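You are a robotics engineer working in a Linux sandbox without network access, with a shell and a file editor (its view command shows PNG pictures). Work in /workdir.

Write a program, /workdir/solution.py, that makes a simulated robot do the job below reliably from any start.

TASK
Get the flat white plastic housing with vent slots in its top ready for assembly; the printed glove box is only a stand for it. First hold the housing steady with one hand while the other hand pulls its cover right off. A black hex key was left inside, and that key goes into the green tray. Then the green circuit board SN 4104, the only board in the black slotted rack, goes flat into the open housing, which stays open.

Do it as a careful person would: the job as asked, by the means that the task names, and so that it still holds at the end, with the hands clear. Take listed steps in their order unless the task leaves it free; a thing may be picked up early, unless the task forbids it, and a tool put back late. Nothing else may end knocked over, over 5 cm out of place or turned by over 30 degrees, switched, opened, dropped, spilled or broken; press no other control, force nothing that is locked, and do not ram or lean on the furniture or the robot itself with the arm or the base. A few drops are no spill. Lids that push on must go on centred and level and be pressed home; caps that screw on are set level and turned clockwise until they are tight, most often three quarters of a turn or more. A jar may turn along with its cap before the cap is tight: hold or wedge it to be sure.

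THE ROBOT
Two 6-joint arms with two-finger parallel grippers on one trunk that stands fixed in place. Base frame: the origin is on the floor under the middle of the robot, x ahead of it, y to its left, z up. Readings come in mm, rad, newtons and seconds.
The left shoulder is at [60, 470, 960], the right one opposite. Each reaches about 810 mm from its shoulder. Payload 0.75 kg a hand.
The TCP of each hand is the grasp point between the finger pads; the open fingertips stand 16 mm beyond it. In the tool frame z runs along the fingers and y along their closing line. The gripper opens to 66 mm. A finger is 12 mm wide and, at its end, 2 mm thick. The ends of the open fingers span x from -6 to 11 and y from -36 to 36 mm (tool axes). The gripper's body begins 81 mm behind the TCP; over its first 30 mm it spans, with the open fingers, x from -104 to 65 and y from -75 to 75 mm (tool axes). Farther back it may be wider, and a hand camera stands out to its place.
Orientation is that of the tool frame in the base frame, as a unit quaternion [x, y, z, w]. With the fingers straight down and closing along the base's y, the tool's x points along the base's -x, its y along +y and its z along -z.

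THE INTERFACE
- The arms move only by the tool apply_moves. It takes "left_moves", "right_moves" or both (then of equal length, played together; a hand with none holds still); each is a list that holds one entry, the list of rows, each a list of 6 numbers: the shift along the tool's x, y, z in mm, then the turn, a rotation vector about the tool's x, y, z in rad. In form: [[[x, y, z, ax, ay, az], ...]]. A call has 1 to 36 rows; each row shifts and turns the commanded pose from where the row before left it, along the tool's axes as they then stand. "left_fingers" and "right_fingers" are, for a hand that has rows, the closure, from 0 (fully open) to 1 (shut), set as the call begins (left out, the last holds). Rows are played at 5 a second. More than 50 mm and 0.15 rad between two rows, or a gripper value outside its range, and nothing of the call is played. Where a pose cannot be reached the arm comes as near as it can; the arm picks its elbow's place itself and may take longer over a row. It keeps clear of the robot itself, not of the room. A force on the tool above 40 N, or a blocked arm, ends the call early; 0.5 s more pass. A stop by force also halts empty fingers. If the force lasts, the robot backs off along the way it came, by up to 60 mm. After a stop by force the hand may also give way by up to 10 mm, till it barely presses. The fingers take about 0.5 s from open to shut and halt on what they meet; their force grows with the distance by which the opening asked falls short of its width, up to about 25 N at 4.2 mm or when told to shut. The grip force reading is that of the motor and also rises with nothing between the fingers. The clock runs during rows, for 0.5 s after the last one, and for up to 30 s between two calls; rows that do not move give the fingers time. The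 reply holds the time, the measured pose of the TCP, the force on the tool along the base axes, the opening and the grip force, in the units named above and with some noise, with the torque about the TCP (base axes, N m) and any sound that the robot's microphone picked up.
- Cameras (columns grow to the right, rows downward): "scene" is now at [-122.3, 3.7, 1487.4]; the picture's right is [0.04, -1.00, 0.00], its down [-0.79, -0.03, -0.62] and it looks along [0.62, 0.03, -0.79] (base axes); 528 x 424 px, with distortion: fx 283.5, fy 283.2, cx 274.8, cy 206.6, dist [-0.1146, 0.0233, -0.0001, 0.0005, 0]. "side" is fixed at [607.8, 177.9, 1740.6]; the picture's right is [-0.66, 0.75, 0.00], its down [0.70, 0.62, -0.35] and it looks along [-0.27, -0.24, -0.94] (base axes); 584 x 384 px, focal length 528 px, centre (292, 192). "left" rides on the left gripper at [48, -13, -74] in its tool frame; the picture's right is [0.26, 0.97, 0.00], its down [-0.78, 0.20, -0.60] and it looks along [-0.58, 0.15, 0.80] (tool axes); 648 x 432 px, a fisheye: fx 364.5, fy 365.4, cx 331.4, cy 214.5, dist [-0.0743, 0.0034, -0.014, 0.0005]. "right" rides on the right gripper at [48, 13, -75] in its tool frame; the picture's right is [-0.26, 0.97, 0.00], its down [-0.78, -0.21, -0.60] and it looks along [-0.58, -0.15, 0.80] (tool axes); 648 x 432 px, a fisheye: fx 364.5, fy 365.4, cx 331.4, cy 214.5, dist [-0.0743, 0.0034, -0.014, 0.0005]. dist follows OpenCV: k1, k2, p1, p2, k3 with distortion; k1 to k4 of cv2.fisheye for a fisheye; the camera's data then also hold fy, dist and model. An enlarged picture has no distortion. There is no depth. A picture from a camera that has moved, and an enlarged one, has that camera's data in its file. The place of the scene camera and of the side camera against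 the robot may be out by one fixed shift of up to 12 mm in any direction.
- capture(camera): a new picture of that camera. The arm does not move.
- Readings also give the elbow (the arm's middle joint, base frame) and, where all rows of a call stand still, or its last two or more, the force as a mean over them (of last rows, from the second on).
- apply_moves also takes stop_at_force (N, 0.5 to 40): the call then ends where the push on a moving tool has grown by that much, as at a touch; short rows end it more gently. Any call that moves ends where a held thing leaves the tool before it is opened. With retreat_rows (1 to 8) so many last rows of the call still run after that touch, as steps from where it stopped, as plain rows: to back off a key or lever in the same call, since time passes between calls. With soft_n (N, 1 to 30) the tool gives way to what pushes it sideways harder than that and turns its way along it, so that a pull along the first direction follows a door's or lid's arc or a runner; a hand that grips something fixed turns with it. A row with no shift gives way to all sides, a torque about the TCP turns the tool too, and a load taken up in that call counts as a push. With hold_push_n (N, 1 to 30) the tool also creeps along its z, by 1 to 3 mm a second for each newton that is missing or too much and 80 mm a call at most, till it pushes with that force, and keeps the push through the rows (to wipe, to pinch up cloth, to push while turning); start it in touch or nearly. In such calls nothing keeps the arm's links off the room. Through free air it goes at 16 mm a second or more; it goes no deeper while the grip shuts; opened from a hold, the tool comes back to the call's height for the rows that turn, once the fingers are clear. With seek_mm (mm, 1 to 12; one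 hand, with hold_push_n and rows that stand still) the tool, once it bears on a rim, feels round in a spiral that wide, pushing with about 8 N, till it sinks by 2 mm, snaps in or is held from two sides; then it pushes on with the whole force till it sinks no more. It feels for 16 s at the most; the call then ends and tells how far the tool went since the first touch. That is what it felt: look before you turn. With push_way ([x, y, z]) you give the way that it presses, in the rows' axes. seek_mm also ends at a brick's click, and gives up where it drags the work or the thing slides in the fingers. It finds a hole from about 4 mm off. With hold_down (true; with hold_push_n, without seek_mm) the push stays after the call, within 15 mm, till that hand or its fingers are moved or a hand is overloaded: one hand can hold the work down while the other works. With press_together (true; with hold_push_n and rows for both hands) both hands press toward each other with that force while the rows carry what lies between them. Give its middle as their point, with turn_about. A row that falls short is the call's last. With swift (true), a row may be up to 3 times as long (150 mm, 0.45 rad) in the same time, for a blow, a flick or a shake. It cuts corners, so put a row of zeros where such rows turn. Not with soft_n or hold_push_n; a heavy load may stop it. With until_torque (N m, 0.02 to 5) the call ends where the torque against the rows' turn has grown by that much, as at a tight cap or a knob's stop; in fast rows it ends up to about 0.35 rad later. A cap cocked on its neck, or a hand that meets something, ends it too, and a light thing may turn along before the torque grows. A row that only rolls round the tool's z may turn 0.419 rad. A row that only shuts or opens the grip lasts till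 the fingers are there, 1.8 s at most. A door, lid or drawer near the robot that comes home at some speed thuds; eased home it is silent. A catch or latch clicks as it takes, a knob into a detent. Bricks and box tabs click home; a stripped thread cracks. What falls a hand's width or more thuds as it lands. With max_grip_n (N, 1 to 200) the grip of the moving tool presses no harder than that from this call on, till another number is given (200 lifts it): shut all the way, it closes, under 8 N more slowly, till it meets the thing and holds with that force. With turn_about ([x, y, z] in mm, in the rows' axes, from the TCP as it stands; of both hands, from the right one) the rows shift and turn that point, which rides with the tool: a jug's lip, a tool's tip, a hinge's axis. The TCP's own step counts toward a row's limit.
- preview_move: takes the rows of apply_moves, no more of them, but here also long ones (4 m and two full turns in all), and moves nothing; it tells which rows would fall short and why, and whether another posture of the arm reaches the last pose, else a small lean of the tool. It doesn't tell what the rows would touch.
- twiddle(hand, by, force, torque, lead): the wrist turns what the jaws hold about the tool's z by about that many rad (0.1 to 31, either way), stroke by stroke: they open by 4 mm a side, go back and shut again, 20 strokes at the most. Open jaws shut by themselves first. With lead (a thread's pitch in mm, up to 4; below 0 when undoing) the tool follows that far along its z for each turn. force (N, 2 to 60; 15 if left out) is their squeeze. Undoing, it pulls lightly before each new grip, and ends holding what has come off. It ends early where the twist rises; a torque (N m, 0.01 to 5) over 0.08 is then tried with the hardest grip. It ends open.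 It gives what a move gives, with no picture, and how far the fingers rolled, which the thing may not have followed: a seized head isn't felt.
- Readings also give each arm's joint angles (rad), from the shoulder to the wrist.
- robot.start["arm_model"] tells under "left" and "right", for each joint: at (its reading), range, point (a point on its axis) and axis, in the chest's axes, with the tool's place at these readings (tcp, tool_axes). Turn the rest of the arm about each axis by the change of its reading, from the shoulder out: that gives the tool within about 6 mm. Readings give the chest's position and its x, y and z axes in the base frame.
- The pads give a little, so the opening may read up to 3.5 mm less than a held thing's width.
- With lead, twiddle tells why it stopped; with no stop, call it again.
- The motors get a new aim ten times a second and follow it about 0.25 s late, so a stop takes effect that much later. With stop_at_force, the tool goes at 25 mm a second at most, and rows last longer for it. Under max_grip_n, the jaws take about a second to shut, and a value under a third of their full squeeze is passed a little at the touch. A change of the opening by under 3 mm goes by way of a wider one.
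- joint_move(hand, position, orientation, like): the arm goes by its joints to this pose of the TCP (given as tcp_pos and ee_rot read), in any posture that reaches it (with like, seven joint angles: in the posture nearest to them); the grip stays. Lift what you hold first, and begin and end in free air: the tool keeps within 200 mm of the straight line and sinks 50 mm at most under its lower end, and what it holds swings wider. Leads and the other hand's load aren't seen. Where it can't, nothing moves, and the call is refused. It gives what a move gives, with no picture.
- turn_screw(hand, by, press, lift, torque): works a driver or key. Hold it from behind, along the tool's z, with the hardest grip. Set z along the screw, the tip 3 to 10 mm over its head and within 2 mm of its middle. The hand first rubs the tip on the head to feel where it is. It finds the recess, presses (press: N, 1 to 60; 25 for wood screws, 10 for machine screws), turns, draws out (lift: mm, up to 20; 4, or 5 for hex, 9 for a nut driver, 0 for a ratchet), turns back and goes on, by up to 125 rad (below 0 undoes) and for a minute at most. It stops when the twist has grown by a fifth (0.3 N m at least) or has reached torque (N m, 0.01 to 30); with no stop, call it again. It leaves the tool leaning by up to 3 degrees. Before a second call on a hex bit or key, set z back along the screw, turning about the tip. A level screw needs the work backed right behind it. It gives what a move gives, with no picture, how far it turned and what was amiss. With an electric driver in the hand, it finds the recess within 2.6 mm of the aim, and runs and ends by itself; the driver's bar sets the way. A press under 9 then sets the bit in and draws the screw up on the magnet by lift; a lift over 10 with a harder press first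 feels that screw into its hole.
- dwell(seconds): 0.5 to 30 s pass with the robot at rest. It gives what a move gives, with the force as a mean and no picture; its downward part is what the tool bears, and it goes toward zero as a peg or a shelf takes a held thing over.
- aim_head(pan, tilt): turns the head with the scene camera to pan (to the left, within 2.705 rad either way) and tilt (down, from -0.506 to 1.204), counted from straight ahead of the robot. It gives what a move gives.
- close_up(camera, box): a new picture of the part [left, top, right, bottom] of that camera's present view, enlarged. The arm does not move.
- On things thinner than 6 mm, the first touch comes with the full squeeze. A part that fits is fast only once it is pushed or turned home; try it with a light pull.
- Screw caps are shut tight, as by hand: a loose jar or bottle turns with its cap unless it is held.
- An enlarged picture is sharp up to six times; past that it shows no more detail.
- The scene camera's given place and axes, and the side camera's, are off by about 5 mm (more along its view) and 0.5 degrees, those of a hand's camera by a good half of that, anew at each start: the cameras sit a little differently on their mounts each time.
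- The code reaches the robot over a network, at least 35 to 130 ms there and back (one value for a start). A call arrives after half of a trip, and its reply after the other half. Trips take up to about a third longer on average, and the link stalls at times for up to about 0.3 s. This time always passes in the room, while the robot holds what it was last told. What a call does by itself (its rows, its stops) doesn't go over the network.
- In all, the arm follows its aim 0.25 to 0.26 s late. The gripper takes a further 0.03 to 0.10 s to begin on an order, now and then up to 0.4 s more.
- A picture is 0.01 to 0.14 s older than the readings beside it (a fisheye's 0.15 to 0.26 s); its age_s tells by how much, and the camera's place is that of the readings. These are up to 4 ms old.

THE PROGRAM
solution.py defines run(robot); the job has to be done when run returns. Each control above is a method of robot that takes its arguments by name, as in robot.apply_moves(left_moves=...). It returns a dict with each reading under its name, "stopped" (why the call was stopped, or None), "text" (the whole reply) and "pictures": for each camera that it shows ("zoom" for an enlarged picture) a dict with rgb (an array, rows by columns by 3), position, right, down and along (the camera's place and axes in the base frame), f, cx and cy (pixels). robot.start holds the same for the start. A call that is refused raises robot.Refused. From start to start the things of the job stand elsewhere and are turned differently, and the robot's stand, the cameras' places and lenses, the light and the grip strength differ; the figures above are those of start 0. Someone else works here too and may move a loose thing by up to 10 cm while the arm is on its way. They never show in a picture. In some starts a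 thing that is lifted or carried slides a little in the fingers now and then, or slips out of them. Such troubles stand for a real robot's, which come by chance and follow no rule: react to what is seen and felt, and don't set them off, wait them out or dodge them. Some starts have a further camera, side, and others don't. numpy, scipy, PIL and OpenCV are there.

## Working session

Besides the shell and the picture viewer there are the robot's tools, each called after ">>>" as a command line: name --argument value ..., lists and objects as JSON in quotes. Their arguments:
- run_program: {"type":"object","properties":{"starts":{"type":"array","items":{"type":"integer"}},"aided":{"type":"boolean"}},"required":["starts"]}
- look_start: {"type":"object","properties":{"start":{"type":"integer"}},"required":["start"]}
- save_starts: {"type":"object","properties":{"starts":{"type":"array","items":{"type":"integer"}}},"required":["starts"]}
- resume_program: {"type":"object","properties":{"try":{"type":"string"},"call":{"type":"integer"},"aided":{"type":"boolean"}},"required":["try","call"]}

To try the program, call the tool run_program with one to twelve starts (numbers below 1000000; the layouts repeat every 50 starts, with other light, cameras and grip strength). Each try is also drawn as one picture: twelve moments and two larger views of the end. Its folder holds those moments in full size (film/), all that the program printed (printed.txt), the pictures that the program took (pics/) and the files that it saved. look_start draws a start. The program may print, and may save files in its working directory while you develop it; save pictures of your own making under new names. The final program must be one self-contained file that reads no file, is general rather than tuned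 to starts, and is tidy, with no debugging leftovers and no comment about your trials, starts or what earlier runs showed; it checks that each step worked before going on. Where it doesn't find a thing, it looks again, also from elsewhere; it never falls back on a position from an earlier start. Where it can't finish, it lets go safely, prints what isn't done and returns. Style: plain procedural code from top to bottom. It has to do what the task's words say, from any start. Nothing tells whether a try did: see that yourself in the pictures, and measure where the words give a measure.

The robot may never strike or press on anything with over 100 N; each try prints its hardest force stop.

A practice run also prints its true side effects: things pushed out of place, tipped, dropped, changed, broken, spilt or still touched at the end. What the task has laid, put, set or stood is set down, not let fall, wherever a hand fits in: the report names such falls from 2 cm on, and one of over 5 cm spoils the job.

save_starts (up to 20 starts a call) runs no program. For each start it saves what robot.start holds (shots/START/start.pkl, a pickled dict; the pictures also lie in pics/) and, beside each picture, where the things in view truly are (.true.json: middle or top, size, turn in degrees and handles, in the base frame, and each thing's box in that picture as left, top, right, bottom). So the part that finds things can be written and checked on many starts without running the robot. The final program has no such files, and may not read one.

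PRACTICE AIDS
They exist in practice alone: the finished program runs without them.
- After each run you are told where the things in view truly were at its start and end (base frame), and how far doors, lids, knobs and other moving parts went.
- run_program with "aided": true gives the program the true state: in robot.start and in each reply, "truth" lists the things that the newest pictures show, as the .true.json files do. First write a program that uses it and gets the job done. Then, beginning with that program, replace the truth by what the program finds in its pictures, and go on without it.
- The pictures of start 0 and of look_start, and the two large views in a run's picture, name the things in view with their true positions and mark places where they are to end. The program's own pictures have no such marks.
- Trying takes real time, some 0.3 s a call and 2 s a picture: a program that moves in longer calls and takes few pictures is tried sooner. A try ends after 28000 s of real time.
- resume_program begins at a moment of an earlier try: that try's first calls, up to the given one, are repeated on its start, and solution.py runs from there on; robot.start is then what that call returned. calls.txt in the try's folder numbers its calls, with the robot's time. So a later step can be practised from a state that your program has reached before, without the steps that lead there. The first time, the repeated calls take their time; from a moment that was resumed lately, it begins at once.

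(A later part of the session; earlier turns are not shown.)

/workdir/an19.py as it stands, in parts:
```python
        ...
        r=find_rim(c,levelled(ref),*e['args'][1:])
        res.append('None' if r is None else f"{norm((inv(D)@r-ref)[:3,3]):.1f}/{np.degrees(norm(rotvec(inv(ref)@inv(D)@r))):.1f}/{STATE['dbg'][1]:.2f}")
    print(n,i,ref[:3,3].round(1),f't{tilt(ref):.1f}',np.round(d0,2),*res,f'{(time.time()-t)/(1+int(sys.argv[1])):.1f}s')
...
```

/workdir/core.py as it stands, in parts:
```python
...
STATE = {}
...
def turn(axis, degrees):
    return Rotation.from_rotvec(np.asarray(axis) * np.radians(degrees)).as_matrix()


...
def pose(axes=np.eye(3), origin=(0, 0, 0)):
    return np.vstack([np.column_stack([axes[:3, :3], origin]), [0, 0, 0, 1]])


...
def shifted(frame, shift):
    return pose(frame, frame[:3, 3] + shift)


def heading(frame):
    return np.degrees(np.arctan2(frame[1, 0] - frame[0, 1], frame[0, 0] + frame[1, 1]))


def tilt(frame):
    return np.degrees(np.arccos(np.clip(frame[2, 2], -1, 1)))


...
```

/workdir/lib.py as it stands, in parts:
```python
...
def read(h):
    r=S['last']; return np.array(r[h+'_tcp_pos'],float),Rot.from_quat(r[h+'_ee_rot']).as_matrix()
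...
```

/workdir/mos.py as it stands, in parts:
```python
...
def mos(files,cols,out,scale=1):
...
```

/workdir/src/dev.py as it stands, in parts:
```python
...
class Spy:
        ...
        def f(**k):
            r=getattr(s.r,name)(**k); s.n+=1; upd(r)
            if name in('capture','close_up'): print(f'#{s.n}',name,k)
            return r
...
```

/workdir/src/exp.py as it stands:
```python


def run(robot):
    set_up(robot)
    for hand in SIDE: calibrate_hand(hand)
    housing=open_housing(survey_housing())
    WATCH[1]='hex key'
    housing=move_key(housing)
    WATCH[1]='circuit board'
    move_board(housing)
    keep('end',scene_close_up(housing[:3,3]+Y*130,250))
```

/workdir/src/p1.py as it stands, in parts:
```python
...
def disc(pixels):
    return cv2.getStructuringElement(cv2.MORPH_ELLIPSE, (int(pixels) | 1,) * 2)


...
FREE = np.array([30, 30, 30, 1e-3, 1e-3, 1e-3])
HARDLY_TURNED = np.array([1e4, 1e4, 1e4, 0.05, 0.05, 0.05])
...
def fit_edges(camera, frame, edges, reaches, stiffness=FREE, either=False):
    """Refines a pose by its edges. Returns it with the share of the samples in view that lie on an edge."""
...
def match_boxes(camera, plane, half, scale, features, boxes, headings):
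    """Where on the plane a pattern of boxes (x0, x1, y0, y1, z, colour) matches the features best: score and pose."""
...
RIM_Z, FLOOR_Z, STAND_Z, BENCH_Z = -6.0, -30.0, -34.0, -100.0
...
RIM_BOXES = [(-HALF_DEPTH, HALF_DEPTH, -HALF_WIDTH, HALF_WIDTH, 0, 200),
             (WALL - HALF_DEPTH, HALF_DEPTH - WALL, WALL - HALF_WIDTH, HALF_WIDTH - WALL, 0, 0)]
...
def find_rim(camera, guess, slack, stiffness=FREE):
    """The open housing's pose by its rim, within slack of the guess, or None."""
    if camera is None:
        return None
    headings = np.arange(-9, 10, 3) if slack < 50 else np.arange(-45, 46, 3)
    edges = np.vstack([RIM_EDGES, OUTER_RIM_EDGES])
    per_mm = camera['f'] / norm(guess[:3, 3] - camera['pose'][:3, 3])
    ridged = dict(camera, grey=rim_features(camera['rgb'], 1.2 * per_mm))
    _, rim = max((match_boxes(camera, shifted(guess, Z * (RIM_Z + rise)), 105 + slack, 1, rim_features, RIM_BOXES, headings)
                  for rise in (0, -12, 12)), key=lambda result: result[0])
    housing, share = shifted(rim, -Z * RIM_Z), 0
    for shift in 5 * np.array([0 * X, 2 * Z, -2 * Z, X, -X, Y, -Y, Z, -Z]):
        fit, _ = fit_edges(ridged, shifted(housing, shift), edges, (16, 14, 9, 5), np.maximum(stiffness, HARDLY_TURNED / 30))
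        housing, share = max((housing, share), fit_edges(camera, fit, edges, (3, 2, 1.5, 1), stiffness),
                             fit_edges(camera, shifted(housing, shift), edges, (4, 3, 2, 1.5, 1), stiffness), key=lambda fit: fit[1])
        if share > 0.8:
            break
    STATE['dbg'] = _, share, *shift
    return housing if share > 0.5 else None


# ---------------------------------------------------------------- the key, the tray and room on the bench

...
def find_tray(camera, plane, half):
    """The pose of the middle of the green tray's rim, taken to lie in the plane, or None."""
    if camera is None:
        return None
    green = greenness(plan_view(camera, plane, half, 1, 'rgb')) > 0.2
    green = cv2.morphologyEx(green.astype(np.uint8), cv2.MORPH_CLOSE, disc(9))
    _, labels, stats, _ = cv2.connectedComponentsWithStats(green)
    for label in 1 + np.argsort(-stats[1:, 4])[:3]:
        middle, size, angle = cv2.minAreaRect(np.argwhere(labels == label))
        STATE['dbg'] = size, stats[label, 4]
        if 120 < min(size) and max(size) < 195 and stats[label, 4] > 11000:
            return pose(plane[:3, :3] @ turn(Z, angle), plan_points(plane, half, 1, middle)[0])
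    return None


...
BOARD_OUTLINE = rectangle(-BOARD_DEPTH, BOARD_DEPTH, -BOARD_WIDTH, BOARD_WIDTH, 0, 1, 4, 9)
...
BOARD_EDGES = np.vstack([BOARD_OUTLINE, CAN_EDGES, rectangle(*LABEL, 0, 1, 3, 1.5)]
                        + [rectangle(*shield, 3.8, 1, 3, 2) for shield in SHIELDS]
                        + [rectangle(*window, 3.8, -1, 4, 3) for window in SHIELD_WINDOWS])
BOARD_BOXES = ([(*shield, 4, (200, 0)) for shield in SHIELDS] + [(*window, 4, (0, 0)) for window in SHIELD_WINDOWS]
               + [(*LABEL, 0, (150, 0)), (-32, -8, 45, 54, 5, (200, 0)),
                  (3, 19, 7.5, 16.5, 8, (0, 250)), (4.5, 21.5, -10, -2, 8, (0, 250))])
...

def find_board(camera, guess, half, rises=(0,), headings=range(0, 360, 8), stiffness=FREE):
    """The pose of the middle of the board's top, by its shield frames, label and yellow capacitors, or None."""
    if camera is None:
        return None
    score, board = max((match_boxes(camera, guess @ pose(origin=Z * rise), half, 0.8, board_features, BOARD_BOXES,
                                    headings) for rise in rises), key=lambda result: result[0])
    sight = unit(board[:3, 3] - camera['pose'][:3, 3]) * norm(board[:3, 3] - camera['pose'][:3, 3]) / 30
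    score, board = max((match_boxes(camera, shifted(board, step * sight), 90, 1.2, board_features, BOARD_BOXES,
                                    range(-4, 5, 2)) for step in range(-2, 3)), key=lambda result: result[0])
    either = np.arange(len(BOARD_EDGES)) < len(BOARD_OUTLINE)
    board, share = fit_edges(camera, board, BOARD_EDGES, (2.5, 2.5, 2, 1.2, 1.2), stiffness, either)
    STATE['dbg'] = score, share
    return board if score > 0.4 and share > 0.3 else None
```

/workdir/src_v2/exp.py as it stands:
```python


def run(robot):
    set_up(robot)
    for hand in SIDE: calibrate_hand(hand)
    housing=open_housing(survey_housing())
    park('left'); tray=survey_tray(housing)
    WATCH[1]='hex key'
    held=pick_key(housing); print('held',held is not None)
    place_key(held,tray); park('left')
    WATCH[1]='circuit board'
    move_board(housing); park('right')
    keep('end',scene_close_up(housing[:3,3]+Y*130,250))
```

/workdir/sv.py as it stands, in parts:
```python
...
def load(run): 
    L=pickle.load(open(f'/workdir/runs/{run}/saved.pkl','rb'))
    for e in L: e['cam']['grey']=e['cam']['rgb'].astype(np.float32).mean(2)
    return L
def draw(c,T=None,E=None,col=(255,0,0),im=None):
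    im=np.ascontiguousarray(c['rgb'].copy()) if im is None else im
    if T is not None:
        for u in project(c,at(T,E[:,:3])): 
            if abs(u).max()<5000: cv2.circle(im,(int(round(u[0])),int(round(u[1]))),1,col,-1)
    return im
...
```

```bash
cd /workdir; python3 - <<'E'
p=open('src/p1.py').read()
a=p.index("    _, rim = max((match_boxes(camera, shifted(guess, Z * (RIM_Z + rise))"); b=p.index("# ---------------------------------------------------------------- the key")
p=p[:a]+'''    fits = []
    for rise in (0, -12, 12):
        _, rim = match_boxes(camera, shifted(guess, Z * (RIM_Z + rise)), 105 + slack, 1, rim_features, RIM_BOXES, headings)
        for reaches in ((16, 14, 9, 5), (7, 6, 5, 4), (3,)):
            housing, _ = fit_edges(ridged, shifted(rim, -Z * RIM_Z), edges, reaches, np.maximum(stiffness, HARDLY_TURNED / 10))
            fits.append(fit_edges(camera, housing, edges, (3, 2, 1.5, 1), stiffness))
    for shift in (4 * X, -4 * X, 4 * Y, -4 * Y, 7 * Z, -7 * Z, None):
        housing, share = max(fits, key=lambda fit: fit[1] - tilt(fit[0]) / 150)
        if shift is not None:
            fits.append(fit_edges(camera, shifted(housing, shift), edges, (4, 3, 2, 1.5, 1), stiffness))
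    STATE['dbg'] = round(share, 2), sum(f[1] > share - 0.02 for f in fits)
    return housing if share > 0.5 else None


'''+p[b:]
p=p.replace('''    green = cv2.morphologyEx(green.astype(np.uint8), cv2.MORPH_CLOSE, disc(9))
''','''    green = cv2.morphologyEx(cv2.medianBlur(green.astype(np.uint8), 5), cv2.MORPH_CLOSE, disc(27))
''').replace("STATE['dbg'] = size, stats[label, 4]","STATE['dbg'] = round(size[0]), round(size[1]), int(stats[label, 4])")
open('src/p1.py','w').write(p)
p=open('an19.py').read()
p=p.replace("STATE['dbg'][1]","STATE['dbg'][0]").replace("res.append('None' if r is None else f","res.append('None' if r is None else '.' if norm((inv(D)@r-ref)[:3,3])<0.7 else f")
open('an19.py','w').write(p)
E
./mk.sh exp.py; python3 an19.py 3
```

```text
024_start3 10 [444.5   4.8 900.7] t0.2 [0.84 6.  ] . . . 2.2s
024_start3 12 [443.6   4.5 902. ] t0.2 [0.9 3. ] . . . 2.1s
025_start3 9 [442.9   6.9 901.2] t0.1 [0.84 6.  ] . . . 2.3s
025_start42 11 [418.5 -73.  907.4] t1.7 [0.9 5. ] . . . 1.9s
025_start42 12 [413.5 -75.5 907.7] t4.1 [0.89 5.  ] . . . 2.3s
025_start42 13 [418.3 -86.9 903.2] t7.9 [0.89 3.  ] . . . 2.1s
025_start42 14 [415.6 -90.3 900.2] t8.4 [0.73 3.  ] . 2.1/2.3/0.73 2.1/2.3/0.73 2.2s
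025_start42 16 [423.6 -82.  908.2] t12.1 [0.87 2.  ] . . . 2.3s
025_start42 17 [430.2 -73.3 914.3] t7.5 [0.83 3.  ] . . . 2.2s
025_start42 18 [430.4 -64.  915.2] t0.7 [0.88 6.  ] . . . 2.1s
026_start3 12 [444.8   1.5 898.8] t1.5 [0.92 6.  ] . . . 2.2s
026_start3 13 [445.1   4.1 900.9] t0.0 [0.92 6.  ] . . . 2.3s
026_start3 17 [442.3   3.8 902.5] t0.1 [0.85 6.  ] . . . 2.7s
026_start3 31 [439.6  -1.4 893.7] t3.3 [0.94 1.  ] . . . 2.1s
026_start3 32 [422.3   3.3 893.4] t10.8 [0.83 3.  ] . . . 2.1s
026_start3 33 [438.6   2.7 900.3] t0.5 [0.78 2.  ] . . . 1.9s
026_start3 34 [438.5   3.  900.7] t0.0 [0.8 4. ] 1.6/2.5/0.68 . 1.9/2.5/0.71 1.5s
026_start3 36 [443.4  -8.2 912.2] t0.0 [ 0.86 11.  ] 23.5/1.9/0.82 5.1/2.1/0.79 None 2.5s
026_start3 38 [444.3  -7.9 910.8] t0.0 [ 0.91 11.  ] 16.1/1.9/0.81 66.8/3.5/0.61 4.0/2.3/0.90 2.5s
026_start3 40 [432.1   3.4 901.8] t0.1 [0.8 4. ] . . . 2.0s
026_start3 43 [434.7   3.3 903.3] t0.2 [0.89 7.  ] . . . 2.3s
026_start3 44 [433.9   3.2 901.7] t0.0 [0.78 5.  ] . 18.8/3.0/0.71 1.9/2.7/0.68 1.8s
026_start3 49 [436.1  -7.4 912.2] t0.0 [ 0.84 11.  ] 7.2/3.1/0.79 51.9/4.3/0.70 7.2/2.7/0.84 2.4s
026_start3 52 [433.7   7.6 906. ] t5.7 [0.8 6. ] . . . 2.3s
026_start3 53 [434.1   2.6 911.7] t0.4 [0.89 7.  ] . . . 2.0s
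026_start3 54 [433.5   3.2 901.6] t0.0 [0.82 5.  ] 18.1/2.7/0.74 2.1/2.7/0.72 1.5/2.0/0.77 1.5s
026_start3 58 [436.1  -7.4 912.1] t0.0 [ 0.92 10.  ] 23.2/1.9/0.85 20.6/3.9/0.76 5.2/1.2/0.93 2.5s
026_start3 60 [437.   -7.3 910.6] t0.0 [ 0.93 11.  ] 10.0/0.8/0.81 6.1/0.8/0.91 24.5/2.2/0.81 2.4s
026_start3 62 [434.4   3.4 901.9] t0.1 [0.85 5.  ] . 19.3/1.4/0.90 . 2.1s
```

```bash
cd /workdir; python3 - <<'E'
p=open('src/p1.py').read()
p=p.replace("key=lambda fit: fit[1] - tilt(fit[0]) / 150)","key=lambda fit: fit[1] - tilt(fit[0]) / 150 - abs(fit[0] - guess)[2, 3] / 200)")
a=p.index("def find_board")
p=p[:a]+'''def find_board(camera, guess, half, rises=(0,), headings=range(0, 360, 8), stiffness=FREE):
    """The pose of the middle of the board's top, by its shield frames, label and yellow capacitors, or None."""
    def match(planes, half, scale, headings):
        return max((match_boxes(camera, plane, half, scale, board_features, BOARD_BOXES, headings) for plane in planes),
                   key=lambda result: result[0])

    if camera is None:
        return None
    _, board = match([guess @ pose(origin=Z * rise) for rise in rises], half, 0.8, headings)
    sight = (board[:3, 3] - camera['pose'][:3, 3]) / 30
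    score, board = match([shifted(board, step * sight) for step in range(-2, 3)], 90, 1.2, range(-4, 5, 2))
    either = np.arange(len(BOARD_EDGES)) < len(BOARD_OUTLINE)
    fits = []
    for _ in range(12):
        fits.append(fit_edges(camera, board, BOARD_EDGES, (2.5, 2.5, 2, 1.2, 1.2), stiffness, either))
        if fits[-1][1] > 0.8 or stiffness is not FREE:
            break
        leaning = [board @ pose(turn(axis, angle)) for axis in (X, Y) for angle in (-9, 9)]
        better = match([shifted(plane, step * sight) for plane in leaning + [board] for step in (-1, 0, 1)], 85, 1, (-5, 0, 5))
        if better[0] <= score + 0.002:
            break
        score, board = better
    board, share = max(fits, key=lambda fit: fit[1])
    STATE['dbg'] = round(float(score), 2), round(share, 2), len(fits)
    return board if score > 0.4 and share > 0.3 else None
'''
open('src/p1.py','w').write(p)
E
./mk.sh exp.py; cat > an20.py <<'E'
from sv import *
import time,sys
L=load(sys.argv[1]); ims=[]
for i,e in enumerate(L):
    if e['tag']=='find_board':
        a=list(e['args']); 
        if len(a)>4 and np.all(a[4]==FREE): a[4]=FREE
        t=time.time(); r=find_board(e['cam'],*a); T=e['truth'].get('circuit board',{})
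        print(i,None if r is None else (r[:3,3].round(),round(heading(r)),r[:3,2].round(2)),STATE['dbg'],f'{time.time()-t:.1f}s',T.get('centre'),T.get('tilt'))
        ims.append(draw(e['cam'],r,BOARD_EDGES))
mos(ims[-12:],4,'a.png',0.5)
E
python3 an20.py 026_start3 | sed 's/array//g'
```

```text
30 (([ 458., -270.,  873.]), 0, ([-0.,  0.,  1.])) (0.77, 0.91, 1) 4.4s [458.0, -262.0, 868.0] 0
35 (([ 451., -262.,  865.]), 1, ([ 0.01, -0.  ,  1.  ])) (0.85, 1.0, 1) 0.9s [458.0, -262.0, 868.0] 0
37 (([ 453., -262.,  865.]), 1, ([-0., -0.,  1.])) (0.81, 0.84, 1) 0.6s [458.0, -262.0, 868.0] 0
39 None (0.37, 0.15, 5) 4.9s [471.0, -259.0, 839.0] 24
41 None (0.35, 0.17, 4) 3.9s [471.0, -259.0, 839.0] 24
42 (([ 473., -270.,  844.]), 1, ([-0.05,  0.38,  0.92])) (0.73, 0.87, 4) 6.7s [471.0, -259.0, 839.0] 24
45 (([ 451., -252.,  798.]), 0, ([0.03, 0.13, 0.99])) (0.66, 0.34, 5) 5.0s [471.0, -259.0, 839.0] 24
46 (([ 467., -260.,  837.]), 1, ([-0.01,  0.37,  0.93])) (0.85, 0.89, 3) 2.5s [471.0, -259.0, 839.0] 24
47 (([ 468., -260.,  837.]), 1, ([-0.01,  0.37,  0.93])) (0.85, 0.9, 3) 6.6s [471.0, -259.0, 839.0] 24
48 (([ 468., -255.,  840.]), 1, ([-0.  ,  0.32,  0.95])) (0.82, 0.9, 3) 2.5s [471.0, -259.0, 839.0] 24
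50 (([ 467., -258.,  826.]), 2, ([ 0.  , -0.01,  1.  ])) (0.74, 0.31, 1) 0.7s [471.0, -259.0, 839.0] 24
51 (([ 509., -283.,  804.]), 21, ([0.01, 0.01, 1.  ])) (0.6, 0.65, 1) 5.3s [473.0, -259.0, 839.0] 24
55 (([ 468., -262.,  838.]), 1, ([0.01, 0.4 , 0.91])) (0.75, 0.87, 6) 5.4s [473.0, -259.0, 839.0] 24
56 (([ 467., -262.,  836.]), 1, ([0.01, 0.39, 0.92])) (0.76, 0.82, 5) 8.6s [473.0, -259.0, 839.0] 24
57 (([ 468., -257.,  838.]), 1, ([0.01, 0.36, 0.93])) (0.76, 0.92, 2) 1.8s [473.0, -259.0, 839.0] 24
59 None (0.68, 0.24, 1) 0.7s [473.0, -259.0, 839.0] 24
61 (([434.,  -4., 912.]), 1, ([-0.05,  0.38,  0.92])) (0.7, 0.67, 6) 5.8s [435.0, -3.0, 915.0] 23
63 (([433.,   8., 875.]), 0, ([-0.01,  0.  ,  1.  ])) (0.89, 1.0, 1) 1.0s [434.0, 7.0, 878.0] 0
```

```bash
cd /workdir; ls; wc -l src/*.py; cat mk.sh; cat src/p0.py
```

```text
V.pkl
a.png
an1.py
an10.py
an11.py
an12.py
an13.py
an14.py
an15.py
an16.py
an17.py
an18.py
an19.py
an2.py
an20.py
an3.py
an4.py
an5.py
an6.py
an7.py
an8.py
an8a.py
an9.py
b.png
core.py
exp.py
jl.py
jl2.py
kin.py
lg.sh
lib.py
lib0.py
m_scene.png
m_side.png
mk.sh
mos.py
pics
plot.py
runs
shots
solution.py
src
src_v1
src_v2
start0
sv.py
tl.py
vis.py
   47 src/dev.py
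   11 src/exp.py
   39 src/exp2.py
  327 src/p0.py
  426 src/p1.py
  122 src/p3.py
  495 src/p4.py
 1467 total
#!/bin/bash
cd /workdir/src; cat p0.py p1.py $(ls p2.py 2>/dev/null) p3.py $(ls p4.py 2>/dev/null) > ../core.py; cat ../core.py $1 dev.py > ../solution.py; cd ..; python3 -c "import solution"
"""Opens the vented housing, puts the hex key into the green tray and lays the circuit board into the housing.

Lengths are in mm. A pose is a 4 x 4 matrix. A hand's pose has the tool's axes and lies midway between the fingertips.
"""
import cv2
import numpy as np
from numpy.linalg import inv, norm
from scipy.ndimage import gaussian_filter1d, map_coordinates
from scipy.spatial.transform import Rotation

STATE = {}
ARMS = {}
X, Y, Z = np.eye(3)
NOTHING = np.zeros((0, 3))


# ---------------------------------------------------------------- geometry

def unit(vector):
    return np.asarray(vector, float) / norm(vector)


def turn(axis, degrees):
    return Rotation.from_rotvec(np.asarray(axis) * np.radians(degrees)).as_matrix()


def rotvec(matrix):
    return Rotation.from_matrix(matrix[:3, :3]).as_rotvec()


def pose(axes=np.eye(3), origin=(0, 0, 0)):
    return np.vstack([np.column_stack([axes[:3, :3], origin]), [0, 0, 0, 1]])


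def at(frame, points):
    return np.asarray(points, float) @ frame[:3, :3].T + frame[:3, 3]


def shifted(frame, shift):
    return pose(frame, frame[:3, 3] + shift)


def heading(frame):
    return np.degrees(np.arctan2(frame[1, 0] - frame[0, 1], frame[0, 0] + frame[1, 1]))


def tilt(frame):
    return np.degrees(np.arccos(np.clip(frame[2, 2], -1, 1)))


def levelled(frame):
    return pose(turn(Z, heading(frame)), frame[:3, 3])


def between(start, end, step, angle_step):
    """Evenly spaced poses on the straight way from start (left out) to end."""
    shift, spin = end[:3, 3] - start[:3, 3], rotvec(end @ inv(start))
    count = int(max(norm(shift) / step, norm(spin) / angle_step)) + 1
    return [pose(Rotation.from_rotvec(spin * part).as_matrix() @ start[:3, :3], start[:3, 3] + shift * part)
            for part in np.arange(1, count + 1) / count]


# ---------------------------------------------------------------- the arms

SIDE = {'left': -1, 'right': 1}
UPPER_ARM, UPPER_BEND, FOREARM = 305.94, 0.1974, 300.0
TIP = np.array([3.5, 0, 16])
WRIST_TO_TIP = TIP + [0, 0, 200]
FLANGE = np.array([[0, 0, 1.0], [0, 1, 0], [-1, 0, 0]])
JOINT_MIN = np.array([-3.054, -1.815, 0.035, -3.054, -1.833, -3.054])
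JOINT_MAX = np.array([3.054, 1.222, 3.107, 3.054, 2.199, 3.054])
JOINT_PLAY = np.radians([[-0.15, 0, -0.32, -0.12, -0.25, -0.1], [0.15, 0.68, 0.36, 0.08, 0.05, 0.12]])
SHOULDER_LOAD = np.radians([-2.3, -0.76]) / 500
JOINT_SAG = np.radians([0, -0.6, 0, 0, 0, 0])
FULL_REACH = 596
OPENING = 66


def pointing(azimuth, pitch, roll=0):
    """Tool axes for fingers that point to azimuth and dip by pitch; at roll 0 the hand's camera is underneath."""
    return turn(Z, azimuth) @ turn(Y, pitch) @ turn(X, roll) @ FLANGE


def shoulder(hand):
    return np.array([60.0, -470.0 * SIDE[hand], 960.0])


def forward(hand, joints):
    waist, lift, elbow, twist, bend, roll = np.degrees(joints)
    side = SIDE[hand]
    upper = turn(Z, side * waist) @ turn(Y, lift + np.degrees(UPPER_BEND))
    fore = turn(Z, side * waist) @ turn(Y, lift + elbow - 90)
    tool = fore @ turn(X, side * twist) @ turn(Y, bend) @ turn(X, side * roll) @ FLANGE
    return pose(tool, shoulder(hand) + upper @ Z * UPPER_ARM + fore @ X * FOREARM + tool @ WRIST_TO_TIP)


def inverse(hand, target, reach=FULL_REACH, margin=0.06):
    """The joint angles for a pose as the motors read it, or None where the arm can't take it."""
    wrist = at(target, -WRIST_TO_TIP) - shoulder(hand)
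    span = norm(wrist)
    if not 200 < span < reach:
        return None
    waist = np.arctan2(wrist[1], wrist[0])
    lift = (np.arccos(wrist[2] / span) - UPPER_BEND
            - np.arccos((span ** 2 + UPPER_ARM ** 2 - FOREARM ** 2) / (2 * span * UPPER_ARM)))
    elbow = np.pi + UPPER_BEND - np.arccos((UPPER_ARM ** 2 + FOREARM ** 2 - span ** 2) / (2 * UPPER_ARM * FOREARM))
    rest = (turn(Z, np.degrees(waist)) @ turn(Y, np.degrees(lift + elbow) - 90)).T @ target[:3, :3] @ FLANGE.T
    side = SIDE[hand]
    joints = np.array([side * waist, lift, elbow, side * np.arctan2(rest[1, 0], -rest[2, 0]),
                       np.arccos(np.clip(rest[0, 0], -1, 1)), side * np.arctan2(rest[0, 1], rest[0, 2])])
    inside = np.all(joints > JOINT_MIN + margin) and np.all(joints < JOINT_MAX - margin)
    return joints if inside and joints[4] > 3 * margin else None


def read_pose(hand):
    reply = STATE['reply']
    tool = pose(Rotation.from_quat(reply[hand + '_ee_rot']).as_matrix(), reply[hand + '_tcp_pos'])
    return pose(tool, at(tool, TIP))


def read_joints(hand):
    joints = inverse(hand, read_pose(hand), UPPER_ARM + FOREARM, 0)
    return np.delete(STATE['reply'][hand + '_joint angles'], 2) if joints is None else joints


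def opening(hand):
    return STATE['reply'][hand + '_opening']


def hand_pose(hand):
    """Where the hand is: the motors' reading, corrected by what its camera has shown."""
    read, arm = read_pose(hand), ARMS[hand]
    return pose(arm['twist'] @ read[:3, :3], read[:3, 3] + arm['offset'])


def tip(hand):
    return hand_pose(hand)[:3, 3]


def as_read(hand, target):
    return pose(ARMS[hand]['twist'].T @ target[:3, :3], target[:3, 3] - ARMS[hand]['offset'])


def solve(hand, target, reach=FULL_REACH, margin=0.06):
    return inverse(hand, as_read(hand, target), reach, margin)


def strain(hand, *targets):
    """How far the arm has to stretch beyond its comfortable reach for these poses; infinite where it can't."""
    if any(solve(hand, target, FULL_REACH - 5, 0.15) is None for target in targets):
        return np.inf
    return max(0, *(norm(at(as_read(hand, target), -WRIST_TO_TIP) - shoulder(hand)) - 520 for target in targets))


def hand_points(width=OPENING):
    """Points on the outside of the fingers, their rail and the cameras, in the hand's frame."""
    fingers = [[x, side * y, -back] for back in (0, 4, 8, 13, 18, 24, 31, 39, 48, 58, 70) for side in (-1, 1)
               for x in (-4.85 - 0.34 * back, 4.85 + 0.2 * back) for y in (width / 2, width / 2 + 1.9 + 0.42 * back)]
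    rail = [[x, y, -97] for x in (-20, 20) for y in (-75, 75)]
    cameras = [[x, y, z] for x, z in ((-126, -130), (-111, -104), (-65, -100), (65, -97)) for y in (-30, 30)]
    return np.array(fingers + rail + cameras)


def intrusion(points, boxes):
    """How deep the points reach into the boxes (frame, x0, x1, y0, y1, top), which stand on the ground."""
    deepest = 0
    for frame, x0, x1, y0, y1, top in boxes:
        x, y, z = at(inv(frame), points).T
        deepest = max(deepest, np.min([x - x0, x1 - x, y - y0, y1 - y, top - z], 0).max())
    return deepest


def first_reachable(hand, options, reach=FULL_REACH - 8, extras=()):
    """The first pose that the arm takes with room to spare, also when shifted by each of extras."""
    for option in options:
        if all(solve(hand, shifted(option, extra), reach, 0.15) is not None for extra in (0, *extras)):
            return option
    return None


def leads(hand, joints):
    """How far each joint trails its order while its angle falls (first row) and while it grows (second row)."""
    lever = norm((at(forward(hand, joints), -WRIST_TO_TIP / 2) - shoulder(hand))[:2])
    trailing = JOINT_PLAY.copy()
    trailing[:, 1] += ARMS[hand]['stiction'] + lever * SHOULDER_LOAD
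    return trailing


def drive(hand, path, width=None, pressing=False, rest=1):
    """Plays a list of joint angles, each joint led by its friction. Returns False after a stop.

    A free move teaches the shoulder's friction. From one pressing call to the next the path goes on from the last
    aim, so what the hand is short of stays as force.
    """
    arm = ARMS[hand]
    joints = arm['aim'] if pressing and arm['loaded'] else read_joints(hand)
    last, rows, driven = forward(hand, arm['order']), [], False
    if path and arm['loaded'] and not pressing:
        arm['order'] = joints + np.clip(arm['order'] - joints, *leads(hand, joints))
    for following in path:
        way = (following > joints).astype(int)
        going = np.abs(following - joints) > np.radians(np.where(way == arm['way'], 0.02, 0.07))
        arm['way'] = np.where(going, way, arm['way'])
        arm['order'] = np.where(going, following + leads(hand, following)[way, range(6)], arm['order'])
        joints, driven = np.where(going, following, joints), driven or going[1]
        for frame in between(last, forward(hand, arm['order']), 45, 0.14):
            step = pose(origin=TIP) @ inv(last) @ frame @ pose(origin=-TIP)
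            rows.append([*map(float, step[:3, 3]), *map(float, rotvec(step))])
            last = frame
    if path:
        arm.update(aim=joints, loaded=pressing)
    if width is not None:
        arm['closure'] = float(1 - width / OPENING)
    rows += [[0.0] * 6] * rest
    for first in range(0, len(rows), 36):
        STATE['reply'] = STATE['robot'].apply_moves(
            **{hand + '_moves': [rows[first:first + 36]], hand + '_fingers': arm['closure']})
        STATE['heard'] += [line for line in STATE['reply']['text'].splitlines() if line.startswith('heard')]
        if STATE['reply']['stopped']:
            arm.update(order=read_joints(hand), aim=read_joints(hand), loaded=True)
            return False
    if driven and not pressing:
        aimed, read = forward(hand, joints)[:3, 3], read_pose(hand)[:3, 3]
        too_high = (read - aimed)[2] / max(norm((aimed - shoulder(hand))[:2]), 300)
        arm['stiction'][arm['way'][1]] += np.clip(0.5 * too_high, -0.005, 0.005)
        arm['stiction'] = np.clip(arm['stiction'], -0.015, 0.015)
    return True


def straight_path(hand, start, target, step):
    """The joint angles along a straight way, or None where the arm can't follow it."""
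    path = [solve(hand, frame, FULL_REACH + 4, 0.02) for frame in between(start, target, step, step / 250)]
    if any(joints is None for joints in path) or np.abs(np.diff(path, axis=0)).max(initial=0) > 0.35:
        return None
    return path


def joint_path(hand, target, floor, body):
    """A way by the joints, arched as far as it takes to keep the points of body above floor."""
    start, goal = read_joints(hand), solve(hand, target)
    if goal is None:
        return None
    parts = np.linspace(0, 1, int(np.abs(goal - start).max() / 0.07) + 3)[1:, None]
    floor = min(floor, at(target, body)[:, 2].min() - 5, at(hand_pose(hand), body)[:, 2].min() - 5)
    for rise in np.arange(0, 0.8, 0.05):
        path = start + (goal - start) * parts - rise * np.sin(np.pi * parts) * [0, 1, 0, 0, 0, 0]
        if min(at(forward(hand, joints), body)[:, 2].min() for joints in path) + ARMS[hand]['offset'][2] > floor:
            break
    return list(path)


def follow(hand, path, target, width=None, pressing=False):
    if path is None:
        raise RuntimeError(f'the {hand} arm cannot reach {target[:3, 3].round()}')
    return drive(hand, path, width, pressing)


def move(hand, target, step=25, tolerance=np.inf, width=None):
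    """A straight move through free air, repeated till the hand is within tolerance (one for all axes, or three)."""
    for _ in range(7):
        done = follow(hand, straight_path(hand, hand_pose(hand), target, step), target, width)
        if done and np.all(np.abs(tip(hand) - target[:3, 3]) < tolerance):
            return
    if norm(tip(hand) - target[:3, 3]) > 8:
        raise RuntimeError(f'the {hand} hand is held up on its way')


def shift_hand(hand, shift, step=15):
    """Moves by as much of the shift as the arm reaches."""
    for part in (1, 0.8, 0.6, 0.4, 0.2):
        target = shifted(hand_pose(hand), part * np.asarray(shift))
        if straight_path(hand, hand_pose(hand), target, step) is not None:
            return move(hand, target, step)


def travel(hand, target, width=None, load=NOTHING, step=25):
    """A move up, across above all that stands on the bench, and down; load has the corners of a held thing."""
    body, floor = np.vstack([hand_points(), load]), STATE['floor']
    if (norm(at(target, body) - at(hand_pose(hand), body), axis=1).max() < 70
            and straight_path(hand, hand_pose(hand), target, step) is not None):
        return move(hand, target, step, width=width)
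    rise = floor - at(hand_pose(hand), body)[:, 2].min()
    if rise > 3:
        shift_hand(hand, Z * rise, step)
    rise = max(0, floor - at(target, body)[:, 2].min())
    above = first_reachable(hand, [shifted(target, Z * rise * part) for part in (1, 0.7, 0.4)], FULL_REACH - 4)
    above = target if above is None else above
    for _ in range(4):
        path = straight_path(hand, hand_pose(hand), above, step) if len(load) else None
        if follow(hand, path or joint_path(hand, above, floor, body), above, width):
            return move(hand, target, step) if rise > 0 else None
    raise RuntimeError(f'the {hand} hand is held up on its way')


def aimed_pose(hand):
    arm = ARMS[hand]
    aimed = forward(hand, arm['aim']) if arm['loaded'] else read_pose(hand)
    return pose(arm['twist'] @ aimed[:3, :3], aimed[:3, 3] + arm['offset'])


def lag(hand):
    """How far a pressing hand is short of its aim."""
    return aimed_pose(hand)[:3, 3] - tip(hand)


def press_to(hand, target, step=10, width=None):
    """A straight move of the aim, for a hand that may touch something. Returns False after a stop."""
    return follow(hand, straight_path(hand, aimed_pose(hand), target, step), target, width, pressing=True)


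def nudge(hand, shift):
    return press_to(hand, shifted(aimed_pose(hand), shift))


def lower_onto(hand, target, beyond):
    """Goes down to the target, and up to beyond farther, till the hand is borne. Returns its height above the target."""
    free = press_to(hand, shifted(target, Z * 1.5), 4)
    while free and lag(hand)[2] > -2.5 and aimed_pose(hand)[2, 3] > target[2, 3] - beyond:
        free = nudge(hand, -2 * Z)
    return tip(hand)[2] - target[2, 3]


def set_fingers(hand, width, rest=5):
    for _ in range(3):
        if drive(hand, [], width, rest=rest):
            break
    return opening(hand)
```

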